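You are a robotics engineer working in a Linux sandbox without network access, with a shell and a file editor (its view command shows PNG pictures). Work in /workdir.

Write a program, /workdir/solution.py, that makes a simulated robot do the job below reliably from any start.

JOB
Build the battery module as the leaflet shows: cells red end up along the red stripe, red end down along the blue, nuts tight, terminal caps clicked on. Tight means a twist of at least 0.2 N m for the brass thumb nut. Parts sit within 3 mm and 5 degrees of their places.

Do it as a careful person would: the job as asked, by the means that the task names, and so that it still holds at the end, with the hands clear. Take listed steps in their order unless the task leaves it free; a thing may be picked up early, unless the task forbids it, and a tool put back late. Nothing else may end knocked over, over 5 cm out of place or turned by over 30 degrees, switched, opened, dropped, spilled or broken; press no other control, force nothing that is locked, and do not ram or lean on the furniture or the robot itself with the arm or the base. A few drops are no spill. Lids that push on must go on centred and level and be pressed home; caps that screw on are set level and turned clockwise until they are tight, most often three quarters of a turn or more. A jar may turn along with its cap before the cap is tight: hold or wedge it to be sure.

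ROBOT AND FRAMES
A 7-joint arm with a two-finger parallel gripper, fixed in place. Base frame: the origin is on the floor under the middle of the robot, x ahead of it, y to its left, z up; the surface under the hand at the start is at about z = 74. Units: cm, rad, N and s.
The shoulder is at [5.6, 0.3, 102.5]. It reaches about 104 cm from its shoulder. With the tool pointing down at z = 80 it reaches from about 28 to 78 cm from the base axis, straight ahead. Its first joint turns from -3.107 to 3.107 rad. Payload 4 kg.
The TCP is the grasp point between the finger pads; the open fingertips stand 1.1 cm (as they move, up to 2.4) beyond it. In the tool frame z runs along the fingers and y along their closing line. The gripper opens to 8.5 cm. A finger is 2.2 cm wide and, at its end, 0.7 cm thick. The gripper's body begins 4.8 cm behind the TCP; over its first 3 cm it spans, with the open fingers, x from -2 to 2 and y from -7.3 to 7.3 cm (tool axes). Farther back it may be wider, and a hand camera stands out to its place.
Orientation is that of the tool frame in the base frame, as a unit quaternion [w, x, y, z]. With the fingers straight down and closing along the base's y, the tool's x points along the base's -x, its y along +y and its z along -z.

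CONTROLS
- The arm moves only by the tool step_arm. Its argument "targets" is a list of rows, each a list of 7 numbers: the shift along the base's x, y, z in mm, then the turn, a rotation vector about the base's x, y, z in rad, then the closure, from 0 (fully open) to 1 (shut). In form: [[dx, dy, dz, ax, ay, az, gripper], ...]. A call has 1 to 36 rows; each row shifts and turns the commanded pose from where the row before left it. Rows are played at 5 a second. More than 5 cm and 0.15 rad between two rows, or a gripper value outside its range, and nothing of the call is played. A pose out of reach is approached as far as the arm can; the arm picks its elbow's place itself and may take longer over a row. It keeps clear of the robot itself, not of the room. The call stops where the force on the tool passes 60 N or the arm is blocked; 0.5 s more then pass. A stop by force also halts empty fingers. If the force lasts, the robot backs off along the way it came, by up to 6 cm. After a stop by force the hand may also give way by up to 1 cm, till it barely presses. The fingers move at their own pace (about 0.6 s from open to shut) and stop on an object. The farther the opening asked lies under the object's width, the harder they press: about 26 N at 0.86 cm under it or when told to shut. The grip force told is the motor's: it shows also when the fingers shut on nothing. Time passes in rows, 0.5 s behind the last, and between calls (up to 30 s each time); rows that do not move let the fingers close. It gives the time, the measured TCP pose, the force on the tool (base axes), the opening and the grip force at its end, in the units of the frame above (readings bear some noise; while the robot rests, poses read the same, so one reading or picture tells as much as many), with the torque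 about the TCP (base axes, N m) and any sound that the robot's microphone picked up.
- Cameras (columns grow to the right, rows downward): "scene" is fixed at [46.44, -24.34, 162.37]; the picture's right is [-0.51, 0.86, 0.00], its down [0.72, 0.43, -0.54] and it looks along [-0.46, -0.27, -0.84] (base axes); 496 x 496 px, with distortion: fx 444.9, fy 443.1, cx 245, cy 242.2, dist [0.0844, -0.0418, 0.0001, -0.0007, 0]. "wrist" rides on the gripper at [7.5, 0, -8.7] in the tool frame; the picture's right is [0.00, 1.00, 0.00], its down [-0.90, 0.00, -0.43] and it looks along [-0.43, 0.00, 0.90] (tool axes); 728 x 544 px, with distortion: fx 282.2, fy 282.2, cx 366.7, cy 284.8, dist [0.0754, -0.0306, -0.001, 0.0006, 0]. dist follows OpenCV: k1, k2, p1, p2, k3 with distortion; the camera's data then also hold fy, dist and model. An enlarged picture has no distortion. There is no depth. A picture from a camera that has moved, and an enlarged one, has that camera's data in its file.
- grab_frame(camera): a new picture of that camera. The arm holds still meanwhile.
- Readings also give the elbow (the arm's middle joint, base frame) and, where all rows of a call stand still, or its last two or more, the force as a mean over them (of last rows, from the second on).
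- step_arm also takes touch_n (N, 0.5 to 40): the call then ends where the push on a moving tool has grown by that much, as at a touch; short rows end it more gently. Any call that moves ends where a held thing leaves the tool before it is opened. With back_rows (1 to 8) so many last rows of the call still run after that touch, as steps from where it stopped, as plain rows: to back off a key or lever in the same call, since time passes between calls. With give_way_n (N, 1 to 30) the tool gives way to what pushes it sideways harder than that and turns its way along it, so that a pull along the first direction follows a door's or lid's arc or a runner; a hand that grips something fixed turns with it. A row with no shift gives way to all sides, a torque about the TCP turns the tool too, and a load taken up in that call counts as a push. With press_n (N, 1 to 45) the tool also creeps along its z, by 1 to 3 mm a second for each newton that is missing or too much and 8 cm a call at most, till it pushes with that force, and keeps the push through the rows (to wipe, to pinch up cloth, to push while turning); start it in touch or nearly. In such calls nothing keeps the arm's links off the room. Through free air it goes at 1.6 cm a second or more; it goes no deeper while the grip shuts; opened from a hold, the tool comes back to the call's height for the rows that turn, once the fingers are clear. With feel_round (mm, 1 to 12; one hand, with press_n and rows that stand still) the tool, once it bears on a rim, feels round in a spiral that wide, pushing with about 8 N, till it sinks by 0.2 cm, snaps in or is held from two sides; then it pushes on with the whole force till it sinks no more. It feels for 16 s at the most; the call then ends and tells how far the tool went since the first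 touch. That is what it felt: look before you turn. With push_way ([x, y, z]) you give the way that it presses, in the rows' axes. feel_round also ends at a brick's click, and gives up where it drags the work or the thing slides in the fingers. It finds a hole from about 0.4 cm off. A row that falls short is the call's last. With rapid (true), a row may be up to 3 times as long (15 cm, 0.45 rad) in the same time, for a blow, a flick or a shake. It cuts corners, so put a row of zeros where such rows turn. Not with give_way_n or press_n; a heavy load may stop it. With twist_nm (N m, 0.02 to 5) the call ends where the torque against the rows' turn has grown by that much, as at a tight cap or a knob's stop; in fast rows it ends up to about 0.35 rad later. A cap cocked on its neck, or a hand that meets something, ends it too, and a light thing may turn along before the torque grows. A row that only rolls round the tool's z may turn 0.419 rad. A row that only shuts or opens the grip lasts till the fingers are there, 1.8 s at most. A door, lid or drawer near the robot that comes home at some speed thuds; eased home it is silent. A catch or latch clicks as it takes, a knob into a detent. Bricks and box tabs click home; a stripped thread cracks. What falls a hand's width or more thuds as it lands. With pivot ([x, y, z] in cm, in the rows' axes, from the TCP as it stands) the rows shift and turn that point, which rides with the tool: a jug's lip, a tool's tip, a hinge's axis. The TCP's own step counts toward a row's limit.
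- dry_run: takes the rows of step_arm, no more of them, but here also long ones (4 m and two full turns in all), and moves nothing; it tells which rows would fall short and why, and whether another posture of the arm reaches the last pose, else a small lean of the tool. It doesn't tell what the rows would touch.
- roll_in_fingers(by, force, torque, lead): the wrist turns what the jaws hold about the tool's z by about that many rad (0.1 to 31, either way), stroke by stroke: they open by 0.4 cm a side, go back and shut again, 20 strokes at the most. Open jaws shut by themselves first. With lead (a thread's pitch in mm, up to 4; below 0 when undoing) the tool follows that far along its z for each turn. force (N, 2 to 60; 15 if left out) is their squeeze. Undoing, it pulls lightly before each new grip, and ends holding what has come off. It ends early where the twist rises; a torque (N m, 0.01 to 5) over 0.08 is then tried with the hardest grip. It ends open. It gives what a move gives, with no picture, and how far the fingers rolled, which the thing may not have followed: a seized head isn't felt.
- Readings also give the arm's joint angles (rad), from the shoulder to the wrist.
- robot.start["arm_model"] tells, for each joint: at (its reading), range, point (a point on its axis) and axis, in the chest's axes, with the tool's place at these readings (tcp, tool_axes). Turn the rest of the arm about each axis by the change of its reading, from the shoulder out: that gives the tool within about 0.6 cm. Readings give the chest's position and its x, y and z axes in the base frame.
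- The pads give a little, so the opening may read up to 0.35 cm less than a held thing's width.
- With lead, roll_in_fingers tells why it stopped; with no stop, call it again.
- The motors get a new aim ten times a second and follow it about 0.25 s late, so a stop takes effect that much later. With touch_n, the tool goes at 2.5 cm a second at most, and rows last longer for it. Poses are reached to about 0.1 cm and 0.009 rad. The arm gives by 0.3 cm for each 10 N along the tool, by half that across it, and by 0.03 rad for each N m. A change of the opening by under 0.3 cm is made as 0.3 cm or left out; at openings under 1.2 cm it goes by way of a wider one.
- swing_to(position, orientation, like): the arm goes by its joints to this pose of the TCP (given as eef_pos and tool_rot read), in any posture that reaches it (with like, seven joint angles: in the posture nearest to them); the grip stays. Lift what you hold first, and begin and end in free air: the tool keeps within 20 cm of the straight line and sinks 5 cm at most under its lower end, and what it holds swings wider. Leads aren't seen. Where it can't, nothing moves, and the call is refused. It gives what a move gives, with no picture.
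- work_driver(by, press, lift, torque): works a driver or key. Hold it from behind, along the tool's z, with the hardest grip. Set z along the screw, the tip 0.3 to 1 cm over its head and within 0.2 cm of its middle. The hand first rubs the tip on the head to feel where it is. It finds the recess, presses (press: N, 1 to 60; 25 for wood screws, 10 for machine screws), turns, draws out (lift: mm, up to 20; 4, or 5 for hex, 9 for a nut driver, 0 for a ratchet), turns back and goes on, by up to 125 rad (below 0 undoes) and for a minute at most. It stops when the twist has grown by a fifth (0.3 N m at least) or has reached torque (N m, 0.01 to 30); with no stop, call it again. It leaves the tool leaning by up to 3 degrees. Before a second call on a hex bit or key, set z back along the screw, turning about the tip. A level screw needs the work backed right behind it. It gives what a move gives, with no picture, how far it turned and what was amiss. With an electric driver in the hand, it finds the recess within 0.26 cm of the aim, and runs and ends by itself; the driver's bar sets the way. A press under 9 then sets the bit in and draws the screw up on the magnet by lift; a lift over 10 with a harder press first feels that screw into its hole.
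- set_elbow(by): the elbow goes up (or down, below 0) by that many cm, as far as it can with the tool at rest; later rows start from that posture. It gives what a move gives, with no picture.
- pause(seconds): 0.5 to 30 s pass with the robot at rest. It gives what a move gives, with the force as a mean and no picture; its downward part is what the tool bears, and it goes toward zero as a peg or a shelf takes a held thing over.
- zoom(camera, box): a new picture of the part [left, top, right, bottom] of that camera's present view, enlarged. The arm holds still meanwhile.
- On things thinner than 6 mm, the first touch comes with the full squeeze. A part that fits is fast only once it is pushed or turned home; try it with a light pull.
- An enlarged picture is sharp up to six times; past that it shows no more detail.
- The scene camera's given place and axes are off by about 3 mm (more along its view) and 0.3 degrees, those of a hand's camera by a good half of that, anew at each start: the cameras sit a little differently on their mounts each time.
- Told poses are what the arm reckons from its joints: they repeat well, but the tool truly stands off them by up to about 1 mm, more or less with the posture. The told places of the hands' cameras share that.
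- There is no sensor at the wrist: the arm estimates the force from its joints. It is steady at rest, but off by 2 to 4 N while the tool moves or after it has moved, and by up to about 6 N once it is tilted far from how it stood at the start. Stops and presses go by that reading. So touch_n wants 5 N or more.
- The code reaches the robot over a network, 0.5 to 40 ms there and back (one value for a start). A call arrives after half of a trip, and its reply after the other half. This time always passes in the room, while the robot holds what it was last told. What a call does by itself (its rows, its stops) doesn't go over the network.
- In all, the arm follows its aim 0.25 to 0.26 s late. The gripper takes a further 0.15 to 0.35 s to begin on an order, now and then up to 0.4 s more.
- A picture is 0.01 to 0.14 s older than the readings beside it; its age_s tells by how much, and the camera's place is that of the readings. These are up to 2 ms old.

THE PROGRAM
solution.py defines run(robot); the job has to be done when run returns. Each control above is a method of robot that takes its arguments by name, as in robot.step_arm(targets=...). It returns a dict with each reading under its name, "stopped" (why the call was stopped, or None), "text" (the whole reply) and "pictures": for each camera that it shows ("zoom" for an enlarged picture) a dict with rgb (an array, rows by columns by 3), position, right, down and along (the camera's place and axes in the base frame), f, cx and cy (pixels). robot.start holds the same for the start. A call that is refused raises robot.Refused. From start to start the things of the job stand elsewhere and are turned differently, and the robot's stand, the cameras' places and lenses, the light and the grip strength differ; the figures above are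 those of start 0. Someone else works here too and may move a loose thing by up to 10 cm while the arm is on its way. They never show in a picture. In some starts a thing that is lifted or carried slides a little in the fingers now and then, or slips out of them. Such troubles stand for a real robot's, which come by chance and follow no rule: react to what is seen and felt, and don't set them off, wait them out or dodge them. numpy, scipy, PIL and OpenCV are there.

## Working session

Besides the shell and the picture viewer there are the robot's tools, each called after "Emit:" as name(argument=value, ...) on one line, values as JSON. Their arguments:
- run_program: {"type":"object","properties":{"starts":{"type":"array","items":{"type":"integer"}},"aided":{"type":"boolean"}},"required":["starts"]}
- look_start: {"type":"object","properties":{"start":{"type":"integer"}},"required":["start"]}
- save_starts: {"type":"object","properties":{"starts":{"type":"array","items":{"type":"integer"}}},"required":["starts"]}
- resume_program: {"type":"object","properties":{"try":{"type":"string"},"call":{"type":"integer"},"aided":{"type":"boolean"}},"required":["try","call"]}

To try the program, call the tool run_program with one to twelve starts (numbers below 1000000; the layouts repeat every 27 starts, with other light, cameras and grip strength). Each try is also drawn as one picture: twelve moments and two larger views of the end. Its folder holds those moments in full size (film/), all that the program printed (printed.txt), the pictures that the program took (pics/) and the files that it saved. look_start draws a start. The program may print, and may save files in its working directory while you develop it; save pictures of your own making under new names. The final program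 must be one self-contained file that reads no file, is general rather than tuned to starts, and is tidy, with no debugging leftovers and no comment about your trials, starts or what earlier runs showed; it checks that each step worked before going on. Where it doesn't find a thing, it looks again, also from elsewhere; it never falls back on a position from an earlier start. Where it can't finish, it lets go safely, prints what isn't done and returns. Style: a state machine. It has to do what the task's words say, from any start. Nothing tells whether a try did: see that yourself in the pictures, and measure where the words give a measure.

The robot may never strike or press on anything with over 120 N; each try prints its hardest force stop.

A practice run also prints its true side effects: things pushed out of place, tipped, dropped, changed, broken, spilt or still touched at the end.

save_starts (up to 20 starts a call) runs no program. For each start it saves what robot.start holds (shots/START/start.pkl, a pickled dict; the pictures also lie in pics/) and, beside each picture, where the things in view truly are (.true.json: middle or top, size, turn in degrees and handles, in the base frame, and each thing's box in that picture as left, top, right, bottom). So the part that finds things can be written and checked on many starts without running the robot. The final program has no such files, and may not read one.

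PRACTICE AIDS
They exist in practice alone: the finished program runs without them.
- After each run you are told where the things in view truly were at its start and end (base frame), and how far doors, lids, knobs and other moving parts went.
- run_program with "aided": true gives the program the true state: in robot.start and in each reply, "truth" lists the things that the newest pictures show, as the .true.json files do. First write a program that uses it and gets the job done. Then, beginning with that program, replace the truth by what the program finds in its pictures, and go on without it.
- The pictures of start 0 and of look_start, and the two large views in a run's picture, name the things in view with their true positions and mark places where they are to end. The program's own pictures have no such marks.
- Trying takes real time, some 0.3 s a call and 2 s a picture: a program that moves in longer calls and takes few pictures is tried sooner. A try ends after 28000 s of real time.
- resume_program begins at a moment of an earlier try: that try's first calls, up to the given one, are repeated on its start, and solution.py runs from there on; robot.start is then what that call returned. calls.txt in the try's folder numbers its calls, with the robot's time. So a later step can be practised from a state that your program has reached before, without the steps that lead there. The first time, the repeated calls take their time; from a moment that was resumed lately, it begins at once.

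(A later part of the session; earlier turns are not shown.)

```bash
cd /workdir && cat src/30_vision.py
```

```text
# ---------------------------------------------------------------- pictures

NEUTRAL = (0.0, 0.0, 130.0)     # colour cast toward red and toward blue, and the table's brightness


def colour_maps(rgb, valid, balance):
    """For each colour name, how well each pixel matches it (0 to 1).

    The table's teal serves as the reference for colour cast and brightness; where little of it
    shows, the given balance does. Overexposed pixels match every colour that may have burnt out.
    """
    red, green, blue = np.moveaxis(cv2.GaussianBlur(rgb, (0, 0), 0.6) + 6, -1, 0)
    burnt_red, burnt = ramp(red, 250, 257), ramp(np.minimum(red, green), 250, 257)
    warm, cold = np.log(red / green), np.log(blue / green)
    table = valid & (np.abs(warm + 0.3) < 0.15) & (np.abs(cold + 0.02) < 0.12) & (green > 60)
    level = balance[2]
    if table.mean() > 0.15:
        balance = np.median(warm[table]) + 0.28, np.median(cold[table]) + 0.015, np.median(green[table])
        share, total = (cv2.resize(cv2.GaussianBlur(image[::4, ::4].astype(np.float32), (0, 0), 7), green.shape[::-1])
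                        for image in (table, table * green))
        level = (total + 0.02 * balance[2]) / (share + 0.02)
    warm, cold = warm - balance[0], cold - balance[1]
    light = np.log(green / level)
    grey = ramp(warm, -0.19, -0.11) * ramp(warm, 0.25, 0.15) * ramp(cold, -0.2, -0.12) * ramp(cold, 0.16, 0.09)
    teal = ramp(warm, -0.1, -0.17) * ramp(warm, -0.75, -0.6) * ramp(cold, -0.17, -0.1) * ramp(cold, 0.12, 0.06)
    maps = {
        'table': teal * ramp(light, -0.9, -0.55) * ramp(light, 0.45, 0.3),
        'green': ramp(cold, -0.08, -0.17) * ramp(warm, -0.1, -0.22),
        'red': ramp(warm, 0.12, 0.3) * ramp(cold + 0.2 * warm, -0.25, -0.12),
        'orange': ramp(warm + 0.15 * (burnt_red - burnt), 0.1, 0.22) * ramp(cold + 0.2 * warm, -0.08, -0.2),
        'yellow': ramp(cold, -0.08, -0.15) * ramp(warm + 0.4 * cold, 0.12, 0.04) * ramp(warm, -0.2, -0.1),
        'blue': ramp(cold, 0.03, 0.09),
        'dark': np.maximum(grey * ramp(light, -0.05, -0.25), ramp(light, -0.4, -0.65) * ramp(warm, 0.3, 0.2)
                           * ramp(np.abs(cold), 0.25, 0.15)),
        'metal': np.maximum(grey * ramp(light, -0.6, -0.35), ramp(light, 0.25, 0.4) * ramp(cold, -0.16, -0.1)),
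        'paper': ramp(warm, -0.09, -0.03) * ramp(light, -0.15, 0.1),
    }
    maps['brass'] = maps['yellow'] * ramp(cold, -0.38, -0.5)
    maps['yellow'] = np.maximum(maps['yellow'], burnt)
    for name in ('metal', 'paper'):
        maps[name] = np.maximum(maps[name], burnt * ramp(cold, -0.2, -0.12))
    maps['ground'] = np.maximum(maps['table'], maps['blue'] * ramp(cold, 0.5, 0.4))
    maps['cell'] = np.maximum(maps['green'], maps['red'])
    maps['bar'] = np.maximum(maps['metal'], ramp(warm, 0.0, 0.08) * ramp(cold + 0.2 * warm, 0.05, 0.0))
    return Colours(maps, warmth=warm - cold, balance=balance)


class Colours(dict):
    """Colour maps that also answer to names like 'not red' and 'metal or blue'."""

    def __missing__(self, name):
        if name.startswith('not '):
            self[name] = 1 - self[name[4:]]
        else:
            first, second = name.split(' or ')
            self[name] = np.maximum(self[first], self[second])
        return self[name]


class View:
    """A picture without distortion, and the pose of its camera."""

    def __init__(self, picture, correction=np.eye(4), hand=Solids(), balance=NEUTRAL):
        rgb = np.asarray(picture['rgb'], np.float32)
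        self.height, self.width = rgb.shape[:2]
        self.focal, self.centre = float(picture['f']), np.array([picture['cx'], picture['cy']], float)
        self.valid = np.ones(rgb.shape[:2], bool)
        if 'dist' in picture:
            lens, ideal = (np.array([[self.focal, 0, self.centre[0]], [0, fy, self.centre[1]], [0, 0, 1]])
                           for fy in (picture['fy'], self.focal))
            u, v = cv2.initUndistortRectifyMap(lens, np.array(picture['dist'], float), None, ideal,
                                               (self.width, self.height), cv2.CV_32FC1)
            rgb = np.clip(cv2.remap(rgb, u, v, cv2.INTER_CUBIC, borderMode=cv2.BORDER_REPLICATE), 0, 255)
            self.valid = (u > 0) & (v > 0) & (u < self.width - 1) & (v < self.height - 1)
        left, _, right = np.linalg.svd(np.column_stack([picture[k] for k in ('right', 'down', 'along')]))
        self.told = pose(picture['position'], left @ right)
        self.pose = self.told @ correction
        self.hand, self.balance = hand, balance
        self.rgb = rgb
        self.smooth = cv2.GaussianBlur(rgb, (0, 0), 0.7)

    @property
    def eye(self):
        return self.pose[:3, 3]

    def colours(self):
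        return colour_maps(self.rgb, self.valid, self.balance)

    def clear(self):
        """Mask of the pixels that show something other than the hand."""
        v, u = np.mgrid[1.5:self.height + 1.5:4, 1.5:self.width + 1.5:4]
        ends = self.eye + 40 * self.rays(np.c_[u.ravel(), v.ravel()])
        hidden = self.hand.crossed(self.eye, ends, 0.15).reshape(u.shape)
        return self.valid & ~hidden.repeat(4, 0).repeat(4, 1)[:self.height, :self.width]

    def axes_toward(self, point):
        """Axes whose z runs along the line of sight to a point."""
        return turn(shortest_turn(self.pose[:3, 2], point - self.eye)) @ self.pose[:3, :3]

    def project(self, points):
        local = (np.asarray(points) - self.eye) @ self.pose[:3, :3]
        return self.focal * local[..., :2] / np.maximum(local[..., 2:], 0.05) + self.centre

    def rays(self, pixels):
        return unit(np.c_[(pixels - self.centre) / self.focal, np.ones(len(pixels))] @ self.pose[:3, :3].T)

    def on_plane(self, pixels, z):
        rays = self.rays(pixels)
        return self.eye + rays * (z - self.eye[2]) / np.minimum(rays[:, 2:], -0.05)

    def lookup(self, image, pixels):
        """Values of an image at the pixels; zero outside the picture."""
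        u, v = np.moveaxis(np.rint(pixels).astype(int), -1, 0)
        inside = (u >= 1) & (v >= 1) & (u < self.width - 1) & (v < self.height - 1)
        return image[v * inside, u * inside] * inside

    def sharpness(self, point):
        """Pixels per cm of the table's plane at a point."""
        return self.focal * abs(self.eye[2] - point[2]) / distance(self.eye, point) ** 2

    def fill(self, mask, corners, value):
        """Paints the outline of a convex body into a mask."""
        if np.max((corners - self.eye) @ self.pose[:3, 2]) > 1:
            pixels = np.clip(self.project(corners), -20000, 20000).astype(np.int32)
            cv2.fillConvexPoly(mask, cv2.convexHull(pixels), int(value))

    def cover(self, solids, grow=0.0):
        """Mask of the pixels that the solids cover."""
        mask = np.zeros((self.height, self.width), np.uint8)
        for corners in solids.hulls(grow):
            self.fill(mask, corners, 1)
        return mask > 0


# ---------------------------------------------------------------- finding by colour

def colour_score(view, shape, poses, known, hue=None, blockers=None):
    """How well the shape's colours match at each pose (0 to 1), and the share that is in sight.

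    Pixels outside the mask known speak neither for nor against a pose. With a hue, the part may lie
    on anything: its first patch has to show that hue, and its surroundings must not. With blockers,
    the part's own spots count wherever those do not hide them.
    """
    poses = np.reshape(poses, (-1, 4, 4))
    spots = shape.spots
    own = np.concatenate([[not beside] * len(points) for _, points, beside in shape.patches])
    telling = own & np.concatenate([['not ' not in colour] * len(points) for colour, points, _ in shape.patches])
    scores, shares = [], []
    for batch in np.array_split(poses, len(poses) // 2000 + 1):
        middle = batch[:, :3, :3] @ spots.mean(0) + batch[:, :3, 3]
        toward_eye = np.einsum('hji,hj->hi', batch[:, :3, :3], view.eye - middle)
        shown = shape.sight[np.argmax(toward_eye @ DIRECTIONS.T, axis=1)]
        places = spots @ batch[:, :3, :3].transpose(0, 2, 1) + batch[:, None, :3, 3]
        pixels = view.project(places)
        seen = view.lookup(known, pixels)
        if blockers is not None:
            hidden = (blockers + view.hand).crossed(places.reshape(-1, 3), view.eye).reshape(seen.shape)
            seen = np.where(own, view.lookup(view.valid, pixels) & ~hidden, seen)
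        seen &= shown
        logs, weights, first = 0.0, 1e-6, 0
        for colour, points, beside in shape.patches:
            if hue and (beside or not first):
                colour = 'not ' * beside + hue
            part = slice(first, first + len(points))
            first += len(points)
            count, hidden = seen[:, part].sum(1), (shown[:, part] & ~seen[:, part]).sum(1)
            matched = (view.lookup(view.colours[colour], pixels[:, part]) * seen[:, part]).sum(1)
            weight = np.minimum(count + 0.3 * hidden, 4) / 4
            logs = logs + weight * np.log(0.03 + (matched + 0.15 * hidden + 0.05) / (count + 0.3 * hidden + 0.1))
            weights = weights + weight
        scores.append(np.exp(logs / weights) * (shown[:, telling].sum(1) >= 4))
        shares.append(seen[:, telling].sum(1) / np.maximum(shown[:, telling].sum(1), 4))
    return np.concatenate(scores), np.concatenate(shares)


def nudged(T, deltas, pivot, axes):
    """The pose after each delta: a shift and a turn about the pivot, both in the given axes."""
    deltas = np.reshape(deltas, (-1, 6))
    turns = turn(deltas[:, 3:] @ axes.T)
    poses = np.tile(np.eye(4), (len(deltas), 1, 1))
    poses[:, :3, :3] = turns @ T[:3, :3]
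    poses[:, :3, 3] = turns @ (T[:3, 3] - pivot) + pivot + deltas[:, :3] @ axes.T
    return poses


RANDOM = np.random.default_rng(1)


def climb(view, shape, T, sigma, known, hue=None, axes=np.eye(3)):
    """Improves a pose's colour score by a shrinking random search."""
    pivot = carry(T, shape.spots.mean(0))
    mean, sigma = np.zeros(6), np.array(sigma, float)
    for _ in range(4):
        deltas = mean + sigma * RANDOM.standard_normal((150, 6))
        scores, _ = colour_score(view, shape, nudged(T, deltas, pivot, axes), known, hue)
        best = deltas[np.argsort(-scores)[:15]]
        mean, sigma = best.mean(0), best.std(0) + 0.15 * sigma
    return nudged(T, mean, pivot, axes)[0]


def seed_places(view, mask, heights, pitch):
    """Where the pixels of a mask lie on planes at these heights, thinned out and shuffled."""
    v, u = np.nonzero(mask)
    places = np.vstack([view.on_plane(np.c_[u, v], z)[:, :2] for z in heights])
    return RANDOM.permutation(np.unique(np.rint(places / pitch), axis=0) * pitch)


def proposals(view, kind, rest, region, known, most):
    """The best-scoring places of a kind of part in one resting pose, within a region of the picture."""
    colour, heights = kind.seed
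    span = kind.span if abs(rest[2, 2]) > 0.9 else 2 * np.pi
    yaws = np.arange(0, span, 0.12 if kind.radius > 2 else 0.25) if span else [0.0]
    seeds = region & (view.colours[colour] > 0.5)
    places = seed_places(view, seeds, TABLE + np.array(heights), kind.pitch)[:60000 // len(yaws)]
    if not len(places):
        return []
    middle = carry(rest, kind.shape.spots.mean(0)) * (kind.radius < 2) * (1, 1, 0)
    poses = np.repeat([at(z=TABLE, yaw=yaw) @ shifted(rest, -middle) for yaw in yaws], len(places), axis=0)
    places = np.tile(places, (len(yaws), 1))
    poses[:, :2, 3] += places
    scores, _ = colour_score(view, kind.shape, poses, known)
    sigma, found = (kind.pitch, kind.pitch, 0, 0, 0, 0.08 if span else 0), []
    while len(found) < most and scores.max() > 0.45:
        best = np.argmax(scores)
        found.append(climb(view, kind.shape, poses[best], sigma, known))
        scores[np.linalg.norm(places - places[best], axis=1) < max(1.5, 0.7 * kind.radius)] = 0
    return found


def stray_proposals(view, kind, hue, solids, region, known, most, variety):
    """The best-scoring poses of a part that may lie in any attitude, on the table or on the solids.

    With variety, several attitudes are proposed for the same place.
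    """
    places = seed_places(view, region & known & (view.colours[hue] > 0.5), [TABLE], kind.pitch)[:1200]
    if not len(places):
        return []
    feet = np.c_[places, np.full(len(places), TABLE)]
    slopes, heights = (view.eye - feet) / (view.eye[2] - TABLE), np.arange(0, 12, 0.25)
    gaps = np.minimum(solids.gap(feet[:, None] + slopes[:, None] * heights[:, None], 1.5), heights)
    middle, halves = kind.middle, kind.shape.solids.halves[0]
    free = (gaps >= halves.min() - 0.1) & (np.minimum.accumulate(gaps[:, ::-1], axis=1)[:, ::-1] >= 0)
    rays, levels = np.nonzero(free[:, 1:] & ~free[:, :-1])
    if not len(rays):
        return []
    count = min(50000, 1000 * len(rays))
    pick = RANDOM.integers(len(rays), size=count)
    angles = RANDOM.normal(0, (10, 0.25, 0.35), (count, 3)) + np.outer(RANDOM.integers(4, size=count), UP * np.pi / 2)
    poses = np.tile(np.eye(4), (count, 1, 1))
    poses[:, :3, :3] = Rotation.from_euler('ZYX', angles).as_matrix()
    drop = -(poses[:, 2, :3] @ (np.vstack(kind.shape.solids.hulls()) - middle).T).min(1)
    height = np.maximum(heights[levels[pick] + 1] + RANDOM.random(count) * (drop - halves.min()), drop)
    middles = feet[rays[pick]] + slopes[rays[pick]] * height[:, None]
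    poses[:, :3, 3] = middles - poses[:, :3, :3] @ middle
    scores, _ = colour_score(view, kind.shape, poses, known, hue)
    sigma, found = np.array([0.7 * kind.pitch] * 2 + [0.3] + [0.25 / halves.max() ** 0.5] * 3), []
    while len(found) < most and scores.max() > 0.5:
        best = np.argmax(scores)
        found.append(climb(view, kind.shape, poses[best], sigma, known, hue, view.axes_toward(middles[best])))
        near = np.linalg.norm(middles - middles[best], axis=1) < max(1.2, 0.5 * halves.max())
        agreement = (poses[:, :3, :3] * poses[best, :3, :3]).sum(1)[:, 0 if kind.span else 2:]
        scores[near & (agreement.min(1) > (0.9 if variety else -2))] = 0
    return found


# ---------------------------------------------------------------- measuring by edges

@dataclass
class Fit:
    pose: np.ndarray
    support: float = 0.0        # share of the edges in sight that lie on an edge of the picture
    share: float = 0.0          # share of the edges that are in sight
    weight: float = 0.0         # how many those are
    matches: tuple = ()         # points of the shape, their pixels, normals and weights

    @property
    def evidence(self):
        """Grows with each edge that is found, and shrinks with each that is not."""
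        return (self.support - 0.5) * self.weight

    @property
    def plain(self):
        """Whether the edges alone leave no doubt."""
        return self.support > 0.7 and self.weight > 100


def edges_in_sight(view, shape, T, blockers):
    edges = shape.edges_from(carry(inverse(T), view.eye))
    edges = edges[~shape.solids.moved(T).crossed(carry(T, edges[:, :3]), view.eye)]
    points = carry(T, edges[:, :3])
    seen = view.lookup(view.valid, view.project(points)) & ~(blockers + view.hand).crossed(points, view.eye)
    return edges[seen], edges[seen, 6].sum() / max(edges[:, 6].sum(), 1e-6)


def edge_profiles(view, pixels, normals, reach):
    """Strength of the picture's edges across each model edge, at offsets up to reach."""
    step = max(0.5, reach / 24)
    lag = max(1, int(round(0.75 / step)))
    offsets = np.arange(-int(reach / step) - lag, int(reach / step) + lag + 1) * step
    lines = pixels[:, None] + offsets[:, None] * normals[:, None]
    along = normals[:, None, ::-1] * (1, -1)
    colours = np.mean([cv2.remap(view.smooth, (lines + k * along).astype(np.float32), None, cv2.INTER_LINEAR,
                                 borderMode=cv2.BORDER_REPLICATE) for k in (-1.5, 0, 1.5)], axis=0)
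    change = np.linalg.norm(colours[:, 2 * lag:] - colours[:, :-2 * lag], axis=2)
    level = colours.mean((1, 2))[:, None]
    return offsets[lag:-lag], change / (level + 40)


def edge_peaks(offsets, strength):
    """Offset and merit (0 to 1) of every peak in the profiles."""
    before, here, after = strength[:, :-2], strength[:, 1:-1], strength[:, 2:]
    part = 0.5 * (before - after) / np.minimum(before - 2 * here + after, -1e-9)
    merit = here ** 2 / (here ** 2 + 0.07 ** 2) * (here >= before) * (here > after)
    merit *= np.sqrt(here / (strength.max(1, keepdims=True) + 1e-9))
    return offsets[1:-1] + np.clip(part, -1, 1) * (offsets[1] - offsets[0]), merit


def best_jump(offsets, strength, slopes, weights, sigma):
    """The delta that brings most edges onto edges of the picture, by a shrinking random search."""
    merit = (strength ** 2 / (strength ** 2 + 0.2 ** 2)).astype(np.float32)
    step, rows = offsets[1] - offsets[0], np.arange(len(strength))
    mean, scatter = np.zeros(6), sigma.copy()
    for count, blur in ((1500, 2.5), (500, 2.0), (300, 1.2), (200, 0.8)):
        soft = cv2.GaussianBlur(merit, (15, 1), blur)
        deltas = mean + scatter * RANDOM.standard_normal((count, 6))
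        columns = np.clip(np.rint((deltas @ slopes.T - offsets[0]) / step).astype(int), 0, len(offsets) - 1)
        scores = soft[rows, columns] @ weights / weights.sum() - 0.002 * ((deltas / sigma) ** 2).sum(1)
        best = deltas[np.argsort(-scores)[:8]]
        mean, scatter = best[:3].mean(0), 0.7 * best.std(0) + 0.1 * scatter
    return mean


def fit_edges(view, shape, start, sigma, blockers=Solids(), pivot=None, axes=np.eye(3)):
    """Fits a shape's edges to the picture. sigma tells how uncertain the start is in each delta."""
    sigma = np.maximum(sigma, 1e-4)
    pivot = carry(start, shape.edges[:, :3].mean(0)) if pivot is None else pivot
    delta = np.zeros(6)
    for reach in (None, 7.0, 4.0, 3.0):
        T = nudged(start, delta, pivot, axes)[0]
        edges, share = edges_in_sight(view, shape, T, blockers)
        if len(edges) < 12:
            return Fit(start)
        points, weights = carry(T, edges[:, :3]), edges[:, 6]
        pixels = view.project(points)
        normals = unit(view.project(points + 0.01 * edges[:, 3:6] @ T[:3, :3].T) - pixels)[:, ::-1] * (-1, 1)
        probes = nudged(start, delta + 1e-3 * np.eye(6), pivot, axes)
        slopes = np.column_stack([((view.project(carry(probe, edges[:, :3])) - pixels) * normals).sum(1) * 1e3
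                                  for probe in probes])
        if reach is None:
            reach = 2.5 * np.percentile(np.linalg.norm(slopes * sigma, axis=1), 80)
            if reach > 3:
                delta = best_jump(*edge_profiles(view, pixels, normals, min(reach + 2, 150)), slopes, weights, sigma)
            continue
        peaks, merit = edge_peaks(*edge_profiles(view, pixels, normals, reach))
        step = np.zeros(6)
        for width in np.linspace(reach / 2.5, reach / 4, 4):
            belief = merit * np.exp(-0.5 * ((peaks - (slopes @ step)[:, None]) / width) ** 2)
            total = belief.sum(1)
            aim, trust = (belief * peaks).sum(1) / (total + 1e-9), weights * total / (total + 0.15)
            weighted = slopes * (trust * min(1.0, 40 / weights.sum()) / 0.2)[:, None]
            step = np.linalg.solve(weighted.T @ slopes + np.diag(sigma ** -2.0), weighted.T @ aim - delta / sigma ** 2)
        delta = delta + step
    near = (merit * (np.abs(peaks - (slopes @ step)[:, None]) < 1.3)).max(1)
    return Fit(nudged(start, delta, pivot, axes)[0], float(near @ weights / weights.sum()), share, weights.sum(),
               (edges[:, :3], pixels + aim[:, None] * normals, normals, trust))


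def calibrate(views, fits):
    """The wrist camera's offset from its told place, and the pose of the standing thing that all views show.

    The arm stands a little off its reckoning in each view, which is solved for as well.
    """
    start = at(*fits[0].pose[:2, 3], TABLE, yaw_of(fits[0].pose))
    sigma = np.array([(0.2, 0.2, 0.35, 0.003, 0.003, 0.003), (5, 5, 0.02, 0.002, 0.002, 1),
                      *[(0.04, 0.04, 0.04, 0.001, 0.001, 0.0015)] * len(views)])

    def unpack(x):
        camera, thing, *arm = x.reshape(sigma.shape) * sigma
        return pose(camera[:3], turn(camera[3:])), nudged(start, [thing, *(thing + arm)], start[:3, 3], np.eye(3))

    def misfit(x):
        correction, (_, *seen) = unpack(x)
        errors = [x]
        for view, fit, T in zip(views, fits, seen):
            points, pixels, normals, trust = fit.matches
            view.pose = view.told @ correction
            errors.append(((view.project(carry(T, points)) - pixels) * normals).sum(1) * np.sqrt(trust) * 0.6)
        return np.concatenate(errors)

    correction, (T, *_) = unpack(least_squares(misfit, np.zeros(sigma.size)).x)
    return correction, T
```

```bash
cd /workdir && cat src/40_world.py
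```

```text
# ---------------------------------------------------------------- what lies where

SHOULDER = np.array([6.0, 0.0, 102.5])
OWN_SPACE = 45.0            # radius round the shoulder in which nothing stands but the table
TABLE_TOP = Solids.box((-200, -200, TABLE - 20), (200, 200, TABLE))
SEARCH_ORDER = (['leaflet'], ['base'], ['frame', 'clamp'], ['tray'], ['cell'], ['cooler', 'bar'], ['nut'],
                ['red cap'], ['rack'], ['black cap'])


def reach_of(point):
    return float(np.hypot(point[0] - SHOULDER[0], point[1] - SHOULDER[1]))


def bearing_of(point):
    return float(np.arctan2(point[1] - SHOULDER[1], point[0] - SHOULDER[0]))


def outward(point):
    return unit((point - SHOULDER) * (1, 1, 0))


def convincing(colour, fit):
    return colour > (0.45 if fit.plain else 0.65) and fit.support > 0.3 and colour + fit.support > 1.28


def levelled(kind, T):
    """The pose turned about the part's middle until it lies flat on its nearest side."""
    down = -T[2, :3]
    sides = kind.shape.faces if kind.span else [UP, -UP, unit(down * (1, 1, 0))]
    levelling = turn(shortest_turn(T[:3, :3] @ max(sides, key=down.dot), -UP))
    return kind.centred(carry(T, kind.middle), levelling @ T[:3, :3])


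def look_alikes(kind, T):
    """The poses in which a part's main body fills about the same room: a round one in any attitude that is level."""
    if kind.span:
        turns = [UPRIGHT, about_x(np.pi)] + [about_y(np.pi), at(yaw=np.pi)] * int(kind.span > np.pi)
        attitudes = [T @ half_turn for half_turn in turns]
    else:
        attitudes = [T, UPRIGHT, RED_END_DOWN] + [at(yaw=yaw) @ on_side(0) for yaw in np.arange(12) * np.pi / 6]
    return [kind.centred(carry(T, kind.middle), attitude[:3, :3]) for attitude in attitudes]


def oddness(kind, T):
    """Penalty on the match of a part that does not lie flat."""
    return 0.2 * (lean_between(T, levelled(kind, T)) > 0.08)


def rested(kind, T, eye, solids):
    """The pose moved along the line of sight until the part rests on the table or on a solid; or None."""
    skin = carry(T, kind.shape.skin)
    skin = np.vstack([skin[::len(skin) // 60 + 1], skin[np.argsort(skin[:, 2])[:8]]])
    shifts = np.outer(np.arange(-5, 5, 0.1), unit(carry(T, kind.middle) - eye))
    gaps, above = ((solids + TABLE_TOP).gap(skin + shifts[:, None] + UP * rise, 0.5) for rise in (0.0, 0.3))
    borne = ((gaps < 0.04) & (above > 0.04)).any(1)
    landings = shifts[1:][borne[1:] & ~borne[:-1] & (gaps[1:].min(1) > -0.35)]
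    return shifted(T, min(landings, key=np.linalg.norm)) if len(landings) else None


@dataclass(eq=False)
class Thing:
    name: str
    pose: np.ndarray
    warmth: float = 0.0         # how coppery it has looked
    merit: float = 0.0          # how well it matched when last seen
    sharpness: float = 0.0      # pixels per cm of the picture that it was last measured in
    showing: float = 0.0        # how well it matches in the newest picture
    askew: bool = False         # it is in none of its usual resting poses
    sure: bool = True           # its attitude is beyond doubt

    @property
    def kind(self):
        return KINDS[self.name]

    @property
    def solids(self):
        return self.kind.shape.solids.moved(self.pose)

    @property
    def skin(self):
        return carry(self.pose, self.kind.shape.skin)

    @property
    def middle(self):
        return carry(self.pose, self.kind.middle)


class Ground:
    """A map of the table's top, in squares of 1 cm. Walls and clutter lie outside of what it knows."""
    CORNER = np.array([-80, -85])

    def __init__(self):
        self.grid = lattice(np.arange(175) + self.CORNER[0], np.arange(171) + self.CORNER[1], TABLE).reshape(171, 175, 3)
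        self.bare = np.zeros(self.grid.shape[:2], bool)
        self.inland = self.beyond = None

    @staticmethod
    def depths(mask):
        return cv2.distanceTransform(mask.astype(np.uint8), cv2.DIST_L2, 5)

    def update(self, view, solids):
        pixels = view.project(self.grid)
        seen = view.lookup(view.clear & ~view.cover(solids, 0.8), pixels)
        seen &= np.linalg.norm(self.grid[..., :2] - view.eye[:2], axis=2) < 1.3 * (view.eye[2] - TABLE)
        self.bare[seen] = view.lookup(cv2.dilate(view.colours['table'], np.ones((3, 3))), pixels)[seen] > 0.4
        top = (self.bare | (solids.gap(self.grid, 3.0) < 3.0)).astype(np.uint8)
        top = cv2.morphologyEx(top, cv2.MORPH_CLOSE, np.ones((11, 11), np.uint8)) > 0
        self.inland = self.depths(top)
        self.beyond = self.depths(~top & (np.linalg.norm(self.grid[..., :2] - SHOULDER[:2], axis=2) > OWN_SPACE))

    def values(self, image, points):
        x, y = np.clip(np.rint(np.reshape(points, (-1, 3))[:, :2] - self.CORNER), 0, (174, 170)).astype(int).T
        return image[y, x]

    def margin(self, points):
        """How far the points are from the edge of the known table top."""
        return self.values(self.inland, points)

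    def overhang(self, points):
        """How far the points stand out over what is not known to be free."""
        return float(self.values(self.beyond, points).max())

    def bare_spots(self, vacated):
        """Places on the table, and the radius of bare table round each; the vacated solids count as gone."""
        room = self.depths(self.bare | (vacated.gap(self.grid, 3.0) < 2.0))
        return self.grid[room > 2], room[room > 2]


class World:
    """The things on the table, kept up to date from pictures."""

    def __init__(self):
        self.ground = Ground()
        self.things = []            # all that is on the table, the base included
        self.mounted = []           # parts of the module, with poses in the base's frame
        self.held = None
        self.astray = {}            # kinds that are sought in every attitude, each with poses to try first
        self.mirages = []           # places at which a stray part only seemed to be

    def all(self, name):
        return [thing for thing in self.things if thing.name == name]

    def one(self, name):
        return next(iter(self.all(name)), None)

    def expected(self, name):
        """How many things of a kind should be on the table."""
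        return KINDS[name].count - sum(thing.name == name for thing in self.mounted + [self.held] if thing)

    def missing(self, name):
        return max(0, self.expected(name) - len(self.all(name)))

    def unsure(self):
        return [thing for thing in self.things if not thing.sure]

    def lose(self, name, hints=()):
        """From now on, a part of this kind may lie anywhere and in any attitude."""
        self.astray[name], self.mirages = list(itertools.product(hints, (0.4, 1.5))), []

    def drop(self, things):
        self.things = [thing for thing in self.things if thing not in things]

    def shape_of(self, thing):
        """The thing's shape; that of the base includes what is mounted on it."""
        if thing.name != 'base' or not self.mounted:
            return thing.kind.shape
        shape = Shape()
        shape.include(thing.kind.shape, np.eye(4))
        for part in self.mounted:
            shape.include(part.kind.shape, part.pose)
        return shape

    def pieces(self):
        """All things and mounted parts, each where it is in the room."""
        parts = [Thing(part.name, base.pose @ part.pose) for base in self.all('base') for part in self.mounted]
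        return self.things + parts + ([self.held] if self.held else [])

    def solids(self, but=()):
        return sum((piece.solids for piece in self.pieces() if piece not in but), Solids())

    def surroundings(self, thing):
        """The solids of all that is not the thing, or mounted on it."""
        others = self.things + [self.held] if thing.name == 'base' else self.pieces()
        return sum((other.solids for other in others if other and other is not thing), Solids())

    # ---- one thing

    def measure(self, view, thing, slack, blockers, either_way=True):
        """Fits a thing near its pose. It rests on the table, unless it is askew or on the rack."""
        starts = [thing.pose] + ([thing.pose @ at(yaw=np.pi)] if thing.name == 'bar' and either_way else [])
        if thing.askew:
            fits = [fit for start in starts for fit in self.fits_askew(view, thing.kind, start, slack, blockers)]
            return max(fits, key=lambda fit: fit.support - oddness(thing.kind, fit.pose), default=Fit(thing.pose, 0, 1))
        spin = min(0.1, 0.4 * slack / thing.kind.radius ** 0.5) if thing.kind.span else 0
        if thing.name in ('frame', 'clamp'):
            sigma = [slack, slack, slack, 0.25 * slack, 0.15 * slack, spin]
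        else:
            sigma = [slack, slack, 0, 0, 0, 0.2 * slack if abs(thing.pose[2, 2]) < 0.5 else spin]
        fits = [fit_edges(view, self.shape_of(thing), start, np.array(sigma), blockers) for start in starts]
        return max(fits, key=lambda fit: fit.support)

    @staticmethod
    def fits_askew(view, kind, start, slack, blockers):
        """Fits of a part lying flat and leaning. One picture tells its distance badly; what it rests on does."""
        spin = 0.5 * min(slack, 0.5) / kind.shape.solids.halves.max() ** 0.5
        free = fit_edges(view, kind.shape, start, np.array([0.5 * slack, 0.5 * slack, 1.4 * slack, spin, spin, spin]),
                         blockers, axes=view.axes_toward(start[:3, 3]))
        if free.support < 0.3:
            yield free
            return
        for T, lean in ((levelled(kind, start), 0.01), (levelled(kind, free.pose), 0.01), (free.pose, spin / 2)):
            T = rested(kind, T, view.eye, blockers)
            if T is not None:
                yield fit_edges(view, kind.shape, T, np.array([0.15, 0.15, 0.03, lean, lean, spin]), blockers)

    @staticmethod
    def note_warmth(view, bar, T):
        spots = view.project(carry(T, bar.kind.shape.patches[0][1]))
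        warmth = view.lookup(view.colours['warmth'], spots)[view.lookup(view.clear, spots)]
        if len(warmth) > 8:
            bar.warmth = max(bar.warmth, float(np.percentile(warmth, 70)))

    def telling(self, view, thing):
        """Mask of the pixels in which no other known thing has the colour of this one."""
        others = [piece for piece in self.pieces() if piece is not thing]
        patches = [(carry(other.pose, points), colour in HUES[thing.name]) for other in others
                   for colour, points, beside in other.kind.shape.patches if not beside and 'not ' not in colour]
        alike = np.zeros(view.clear.shape, np.uint8)
        margin = lattice((-0.6, 0.6), (-0.6, 0.6), (-0.8, 0.1))
        for points, matches in sorted(patches, key=lambda patch: round(patch[0][:, 2].mean(), 1)):
            view.fill(alike, (points[:, None] + margin * matches).reshape(-1, 3), matches)
        twins = sum((other.solids for other in others if other.name in (thing.name, 'leaflet')), Solids())
        return view.clear & (alike == 0) & ~view.cover(twins, 0.1)

    def judge(self, view, thing, T, known=None):
        """Colour score of a thing at a pose, and the share of it that is in sight."""
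        others = self.solids(but=[thing])
        if known is None:
            known = self.telling(view, thing) if thing.askew else view.clear & ~view.cover(others, 0.1)
        hue = HUES[thing.name][0] if thing.askew else None
        (score,), (share,) = colour_score(view, thing.kind.shape, T, known, hue, others)
        return score, share

    def confirm(self, view, thing):
        """Measures a thing anew. True: it is there; False: it is gone; None: the picture leaves a doubt."""
        score, share = self.judge(view, thing, thing.pose)
        thing.showing = 0.0
        if share < 0.35:
            return None
        fit = self.measure(view, thing, 0.35, self.surroundings(thing), either_way=not thing.askew)
        fitted, _ = self.judge(view, thing, fit.pose)
        sharpness = view.sharpness(thing.middle) * fit.share
        if convincing(fitted, fit):
            if thing.name == 'bar':
                self.note_warmth(view, thing, fit.pose)
            thing.showing = fitted + fit.support + 0.4 * share
            thing.merit = max(thing.merit, thing.showing)
            moved = distance(fit.pose[:3, 3], thing.pose[:3, 3]) > 0.4 and fitted > score + 0.05
            if moved or sharpness > 0.7 * thing.sharpness:
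                thing.pose, thing.sharpness = fit.pose, sharpness
            return True if fit.support > {'cell': 0.3, 'base': 0.6}.get(thing.name, 0.72) else None
        colour, telling = max(score, fitted), sharpness > min(10.0, 0.7 * thing.sharpness)
        gone = colour < 0.3 or (telling and fit.support < 0.7 and (colour < 0.5 or fit.support < 0.25))
        return False if share > 0.5 and gone else None

    def plausible(self, thing):
        if thing.name == 'leaflet':
            return reach_of(thing.pose[:3, 3]) > 65 and thing.pose[:3, 1] @ outward(thing.pose[:3, 3]) > 0.8
        if thing.name in self.astray:
            off_table = reach_of(thing.middle) > 90 or (thing.askew and self.ground.margin(thing.skin).min() < 1)
            if off_table or any(distance(thing.middle, place) < 1.5 for place in self.mirages):
                return False
        twins = [other for other in self.pieces() if other.name == thing.name]
        return not thing.askew or all(distance(thing.middle, twin.middle) > 1.3 for twin in twins)

    def accept(self, view, thing, fit, known=None):
        """Rates a newly fitted thing. Tells whether it matches well enough."""
        thing.pose = fit.pose
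        if fit.support < 0.3 or not self.plausible(thing):
            return False
        score, share = self.judge(view, thing, fit.pose, known)
        thing.merit = score + fit.support + 0.4 * share - thing.askew * (0.1 + oddness(thing.kind, fit.pose))
        thing.sharpness, thing.showing = view.sharpness(thing.middle) * fit.share, fit.support
        if thing.name == 'bar':
            self.note_warmth(view, thing, fit.pose)
        return convincing(score, fit) and share > (0.25 if thing.name in ('leaflet', 'rack') else 0.45)

    # ---- the whole picture

    @staticmethod
    def table_region(view):
        """Mask of the table top within the arm's working range."""
        table = ((view.colours['table'] > 0.6) & view.clear).astype(np.uint8)
        table = cv2.morphologyEx(table, cv2.MORPH_OPEN, np.ones((9, 9), np.uint8))
        region = np.zeros_like(table)
        if table.any():
            cv2.fillConvexPoly(region, cv2.convexHull(cv2.findNonZero(table)), 1)
        v, u = np.nonzero(region)
        region[v, u] = np.linalg.norm(view.on_plane(np.c_[u, v], TABLE)[:, :2] - SHOULDER[:2], axis=1) < 104
        return (region > 0) & view.clear

    def seek(self, view, name, region):
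        """Things in their usual resting poses that match where the picture shows something unknown."""
        kind, tray, solids = KINDS[name], self.one('tray'), self.solids()
        known = view.clear & ~view.cover(solids, 0.1)
        starts = [start for rest in kind.rests
                  for start in proposals(view, kind, rest, region & known, known, 2 * self.missing(name) + 1)]
        if name == 'cell' and tray:
            holes = [tray.pose @ at(x, y, 0.4) for x, y in TRAY_HOLES]
            starts = [start for start in starts if tray.solids.gap(carry(start, UP * 3.25) - UP * 2) > 0]
            starts += [hole @ rest for hole in holes for rest in (UPRIGHT, RED_END_DOWN)
                       if all(distance(cell.middle[:2], hole[:2, 3]) > 1.5 for cell in self.all('cell'))]
        things = [Thing(name, start, sure=name not in self.astray) for start in starts]
        return [thing for thing in things
                if self.accept(view, thing, self.measure(view, thing, 0.8 if name == 'frame' else 0.25, solids), known)]

    def seek_strays(self, view, name, region, hints, close=False):
        """Parts of a kind that match in any attitude, also on top of other things. A hint is a pose and its slack."""
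        solids, known = self.solids(), self.telling(view, Thing(name, np.eye(4)))
        starts = stray_proposals(view, KINDS[name], HUES[name][0], solids, region, known, 24 if close else 6, close)
        found = []
        for start, slack in [*itertools.product(starts, [0.5]), *hints]:
            thing = Thing(name, start, askew=True, sure=False)
            thing.pose = self.measure(view, thing, slack, solids).pose
            fit = self.measure(view, thing, 0.3, solids, either_way=False)
            if self.accept(view, thing, fit, known):
                if fit.plain or colour_score(view, thing.kind.shape, thing.pose, known)[1] > 0.3:
                    found.append(thing)
        return found

    @staticmethod
    def same_place(view, a, b):
        if a.name == b.name == 'cell' and not (a.askew or b.askew):
            return distance(a.middle, b.middle) < 1.6
        covers = view.cover(a.solids), view.cover(b.solids)
        return (covers[0] & covers[1]).sum() > 0.4 * min(covers[0].sum(), covers[1].sum())

    def admit(self, view, old, new):
        """Takes in the best matches, as far as there are such parts and each has a place of its own."""
        kept = []
        for thing in sorted(old + new, key=lambda thing: -thing.merit):
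            rivals = [other for other in kept if thing in new or other in new]
            if self.missing(thing.name) and not any(self.same_place(view, thing, other) for other in rivals):
                kept.append(thing)
                self.things.append(thing)

    def update(self, view):
        """Checks what is known against a picture and takes in what is new.

        Things that the picture leaves in doubt compete with what is found in it.
        """
        doubted = []
        for thing in list(self.things):
            there = self.confirm(view, thing)
            if there is False:
                self.things.remove(thing)
            elif there is None and not (thing.askew and thing.sure):
                doubted.append(thing)
        region = self.table_region(view)
        for names in SEARCH_ORDER:
            old = [thing for thing in doubted if thing.name in names]
            self.drop(old)
            new = [thing for name in filter(self.expected, names) for thing in self.seek(view, name, region)]
            for thing in old:
                near = [other for other in new if other.name == thing.name and distance(other.middle, thing.middle) < 14]
                thing.merit -= 0.3 if any(other.merit > thing.showing + 0.1 for other in near) else 0.01
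                for other in near:
                    if distance(other.middle, thing.middle) < 1.5 and other.pose[:3, 2] @ thing.pose[:3, 2] > 0.9:
                        other.warmth, other.sure = max(other.warmth, thing.warmth), thing.sure
            old += [thing for thing in self.things if thing.name in names]
            self.drop(old)
            self.admit(view, old, new)
        self.ground.update(view, self.solids())
        for name, hints in list(self.astray.items()):
            old = [thing for thing in self.all(name) if not thing.sure]
            if old or self.missing(name):
                self.drop(old)
                self.admit(view, old, self.seek_strays(view, name, region, hints))
            elif not any(thing.askew for thing in self.all(name)):
                del self.astray[name]

    def right_way_round(self, view, thing):
        """Turns a long part over or end for end, where that explains more of the picture."""
        solids = self.solids(but=[thing])
        options = [(fit.evidence * self.judge(view, thing, fit.pose)[0], n, fit.pose)
                   for n, T in enumerate(look_alikes(thing.kind, thing.pose))
                   for fit in [fit_edges(view, thing.kind.shape, T, np.zeros(6), solids),
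                               *self.fits_askew(view, thing.kind, T, 0.3, solids)]]
        _, turned, T = max(options, key=lambda option: option[0])
        if turned:
            thing.pose, thing.askew = T, True

    def pinpoint(self, view, thing):
        """Settles in an enlarged picture how an unsure part lies, or that it is not there."""
        self.things.remove(thing)
        lying = [rested(thing.kind, T, view.eye, self.solids()) for T in look_alikes(thing.kind, thing.pose)]
        hints = [(T, 0.4) for T in [thing.pose] + lying if T is not None] + self.astray.get(thing.name, [])
        found = self.seek(view, thing.name, view.clear) + self.seek_strays(view, thing.name, view.clear, hints, True)
        best = max(found, key=lambda other: other.merit, default=None)
        if not best or best.showing < 0.45:
            self.mirages.append(thing.middle)
            return
        if best.kind.span:
            self.right_way_round(view, best)
        best.sure, best.warmth = True, max(best.warmth, thing.warmth)
        self.things.append(best)
```

```bash
cd /workdir && cat src/50_arm.py
```

```text
# ---------------------------------------------------------------- the arm

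UPPER_ARM, FOREARM, HAND_LENGTH = 42.07, 31.44, 30.95
STRETCH = 72.0              # farthest distance of the wrist from the shoulder that is used
SAFE_HEIGHT = 11.5          # above all the parts


class Setback(Exception):
    """A step has not gone as planned."""


def pointing_down(yaw, tilt=0.0, roll=0.0):
    """Tool axes with the camera's side toward yaw; tilt lifts that side, roll lifts one finger."""
    return (at(yaw=yaw) @ about_x(np.pi) @ about_y(tilt) @ about_x(roll))[:3, :3]


def polar(reach, bearing, z):
    return np.array([SHOULDER[0] + reach * np.cos(bearing), SHOULDER[1] + reach * np.sin(bearing), z])


def wrist_of(T):
    return T[:3, 3] - HAND_LENGTH * T[:3, 2]


def strain(T, stretch=STRETCH):
    """How awkward a tool pose is for the arm with its elbow up; infinite where it can't be taken."""
    span = wrist_of(T) - SHOULDER
    length = np.linalg.norm(span)
    if not 24 < length <= stretch or np.hypot(span[0], span[1]) < 20:
        return np.inf
    left = unit(np.cross(UP, span))
    droop = np.arccos((length ** 2 + FOREARM ** 2 - UPPER_ARM ** 2) / (2 * length * FOREARM))
    forearm = turn(left * droop) @ span / length
    hinge = unit(np.cross(forearm, T[:3, 2]))
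    bend = angle_between(forearm, T[:3, 2])
    twist = angle_between(-hinge, T[:3, 1])
    margins = np.array([bend - 0.2, 1.99 - bend, hinge @ left + 0.3, 2.75 - twist])
    if margins.min() < 0:
        return np.inf
    return 0.05 * twist ** 2 + 0.15 * max(0.0, length - 70) ** 2 + 20 * (np.maximum(0.2 - margins, 0) ** 2).sum()


def within_reach(T):
    """The pose, drawn toward the robot as far as needed."""
    span = wrist_of(T) - SHOULDER
    flat = np.hypot(span[0], span[1])
    excess = max(0.0, flat - np.sqrt(max((STRETCH - 0.02) ** 2 - span[2] ** 2, 400)))
    return shifted(T, -excess * span * (1, 1, 0) / flat)


def arm_coordinates(T):
    """Reach, bearing, height, lean (2) and yaw; the last three are relative to the bearing."""
    bearing = bearing_of(T[:3, 3])
    axes = turn(-bearing * UP) @ T[:3, :3]
    lean = shortest_turn(-UP, axes[:, 2])
    return np.array([reach_of(T[:3, 3]), bearing, T[2, 3], lean[0], lean[1], yaw_of(turn(-lean) @ axes)])


def arm_pose(coordinates):
    reach, bearing, z, lean_x, lean_y, yaw = coordinates
    return pose(polar(reach, bearing, z), turn(bearing * UP) @ turn([lean_x, lean_y, 0]) @ pointing_down(yaw))


def sweep(start, end, pace=4.0):
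    """Poses from start (left out) to end on an arc round the robot, easing in and out."""
    a, b = arm_coordinates(start), arm_coordinates(end)
    change = b - a
    length = np.linalg.norm(change[:3] * (1, max(a[0], b[0]), 1))
    angle = abs(change[1] + change[5]) + np.hypot(change[3], change[4]) + abs(change[1]) * np.hypot(a[3], a[4])
    count = int(np.ceil(1.3 * max(length / pace, angle / 0.135, 0.1)))
    share = np.arange(1, count + 1) / count
    share -= 0.3 * np.sin(2 * np.pi * share) / (2 * np.pi)
    return [within_reach(arm_pose(a + s * change)) for s in share[:-1]] + [end]


def line(start, end, pace=3.0):
    """Poses from start (left out) to end on a straight line."""
    count = int(np.ceil(max(distance(start[:3, 3], end[:3, 3]) / pace, lean_between(start, end) / 0.13, 0.1)))
    return [blend(start, end, share) for share in np.arange(1, count + 1) / count]


class Arm:
    """The readings scatter a little, so moves are reckoned from the aim: the pose that the arm was sent to."""

    def __init__(self, robot):
        self.robot = robot
        self.reading = robot.start
        self.aim = self.pose
        self.closure = float(np.clip(1 - self.opening / FULL_OPENING, 0, 1))
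        self.wound = False          # whether the wrist and the elbow may have left their usual posture

    @property
    def pose(self):
        w, x, y, z = self.reading['tool_rot']
        return pose(self.reading['eef_pos'], Rotation.from_quat([x, y, z, w]).as_matrix())

    @property
    def opening(self):
        return float(self.reading['grip_width'])

    @property
    def text(self):
        return self.reading['text'].lower()

    @property
    def snapped(self):
        return re.search(r'heard:.*(snap|click)', self.text) is not None

    def solids(self):
        return hand_in_sight(self.opening).moved(self.pose)

    def note(self, reading):
        """Takes in the reply to a move whose end the robot chose."""
        self.reading = reading
        self.aim = self.pose

    def ask_opening(self, opening):
        """Sets the opening for the moves that follow."""
        self.closure = float(np.clip(1 - opening / FULL_OPENING, 0, 1))

    def play(self, poses, **options):
        """Moves through the poses. Returns why the arm stopped early, or None."""
        stations = [self.aim]
        for goal in poses:
            stations += line(stations[-1], goal, 4.8)
        for first in range(0, len(stations) - 1, 36):
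            batch = stations[first:first + 37]
            rows = [[*map(float, 10 * (b[:3, 3] - a[:3, 3])), *map(float, turn_vector(b[:3, :3] @ a[:3, :3].T)), self.closure]
                    for a, b in zip(batch, batch[1:])]
            self.reading, self.aim = self.robot.step_arm(targets=rows, **options), batch[-1]
            if self.reading['stopped'] or options.keys() - {'touch_n'}:
                self.aim = self.pose
            if self.reading['stopped']:
                return self.reading['stopped']
        return None

    def follow(self, poses, tolerance=0.2):
        """Moves through free air, and takes out what the arm then stands off the last pose."""
        goal = poses[-1]
        for _ in range(4):
            stop = self.play(poses)
            if stop:
                raise Setback(stop)
            self.aim = blend(self.aim, self.pose, 0.5 if distance(goal[:3, 3], self.pose[:3, 3]) < 0.25 else 1.0)
            miss, lean = distance(self.aim[:3, 3], goal[:3, 3]), lean_between(self.aim, goal)
            if miss < tolerance and lean < 0.003 + 0.03 * tolerance:
                return
            poses = [goal]
        if miss > 1.5 or lean > 0.15:
            self.wound = True
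            raise Setback('the arm does not get there')

    def go(self, goal, tolerance=0.2, pace=3.0):
        """Moves through free air in a straight line."""
        self.follow(line(self.aim, goal, pace), tolerance)

    def feel(self, goal, force, pace=0.5, **options):
        """Moves in a line until the goal or a touch. Tells whether it touched."""
        stop = self.play(line(self.aim, goal, pace), touch_n=force, **options)
        if stop and 'force' not in stop:
            raise Setback(stop)
        return bool(stop)

    def feel_round(self, force):
        """Feels in a spiral for the hole under the held part, and presses it in."""
        self.play([self.aim], press_n=force, feel_round=3, push_way=[0, 0, -1])

    def grip(self, opening):
        self.ask_opening(opening)
        self.play([self.aim] * 2)

    def roll(self, angle, force, **options):
        """Turns a nut down its thread, stroke by stroke. Returns how far the fingers rolled."""
        self.note(self.robot.roll_in_fingers(by=float(angle), force=force, lead=1.0, **options))
        self.ask_opening(self.opening)
        self.wound = True
        return float(re.search(r'fingers rolled: (\S+)', self.text).group(1))

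    def unwind(self):
        """Turns the wrist toward the middle of its range and lifts the elbow. The TCP stays where it is."""
        twist = self.reading['joint angles'][6]
        self.play([self.aim @ at(yaw=share * (twist - np.clip(twist, -1.2, 1.2))) for share in (0.5, 1.0)])
        self.note(self.robot.set_elbow(by=30))
        self.wound = False

    def swing(self, goal):
        """Goes to a pose by the joints, into the posture with the elbow up."""
        x, y, z, w = map(float, Rotation.from_matrix(goal[:3, :3]).as_quat())
        self.note(self.robot.swing_to(position=goal[:3, 3].tolist(), orientation=[w, x, y, z],
                                      like=[bearing_of(goal[:3, 3]), 0.1, 0, 1.4, 0, 1.9, 0]))


class Eye:
    """The camera on the wrist."""

    def __init__(self, robot, arm):
        self.robot, self.arm = robot, arm
        self.lens = robot.start['pictures']['wrist']
        self.mount = inverse(arm.pose) @ View(self.lens).told
        self.correction, self.balance = np.eye(4), NEUTRAL

    def wide(self):
        picture = self.robot.grab_frame(camera='wrist')['pictures']['wrist']
        view = View(picture, self.correction, self.arm.solids(), self.balance)
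        self.balance = view.colours['balance']
        return view

    def close_up(self, points):
        """An enlarged picture of the points' surroundings."""
        lens, size = self.lens, np.array(self.lens['rgb'].shape[1::-1], float)
        local = carry(inverse(self.arm.pose @ self.mount @ self.correction), points)
        flat = local[:, :2] / np.maximum(local[:, 2:], 1.0)
        stretch = 1 + lens['dist'][0] * np.minimum((flat ** 2).sum(1, keepdims=True), 1.0)
        pixels = np.clip(lens['f'] * flat * stretch + (lens['cx'], lens['cy']), 0, size)
        low, high = pixels.min(0), pixels.max(0)
        half = size / 2 * np.clip(((high - low) / size).max() + 0.03, 0.36, 0.9)
        middle = np.clip((low + high) / 2, half, size - half)
        box = [int(round(value)) for value in (*(middle - half), *(middle + half))]
        picture = self.robot.zoom(camera='wrist', box=box)['pictures']['zoom']
        return View(picture, self.correction, self.arm.solids(), self.balance)
```

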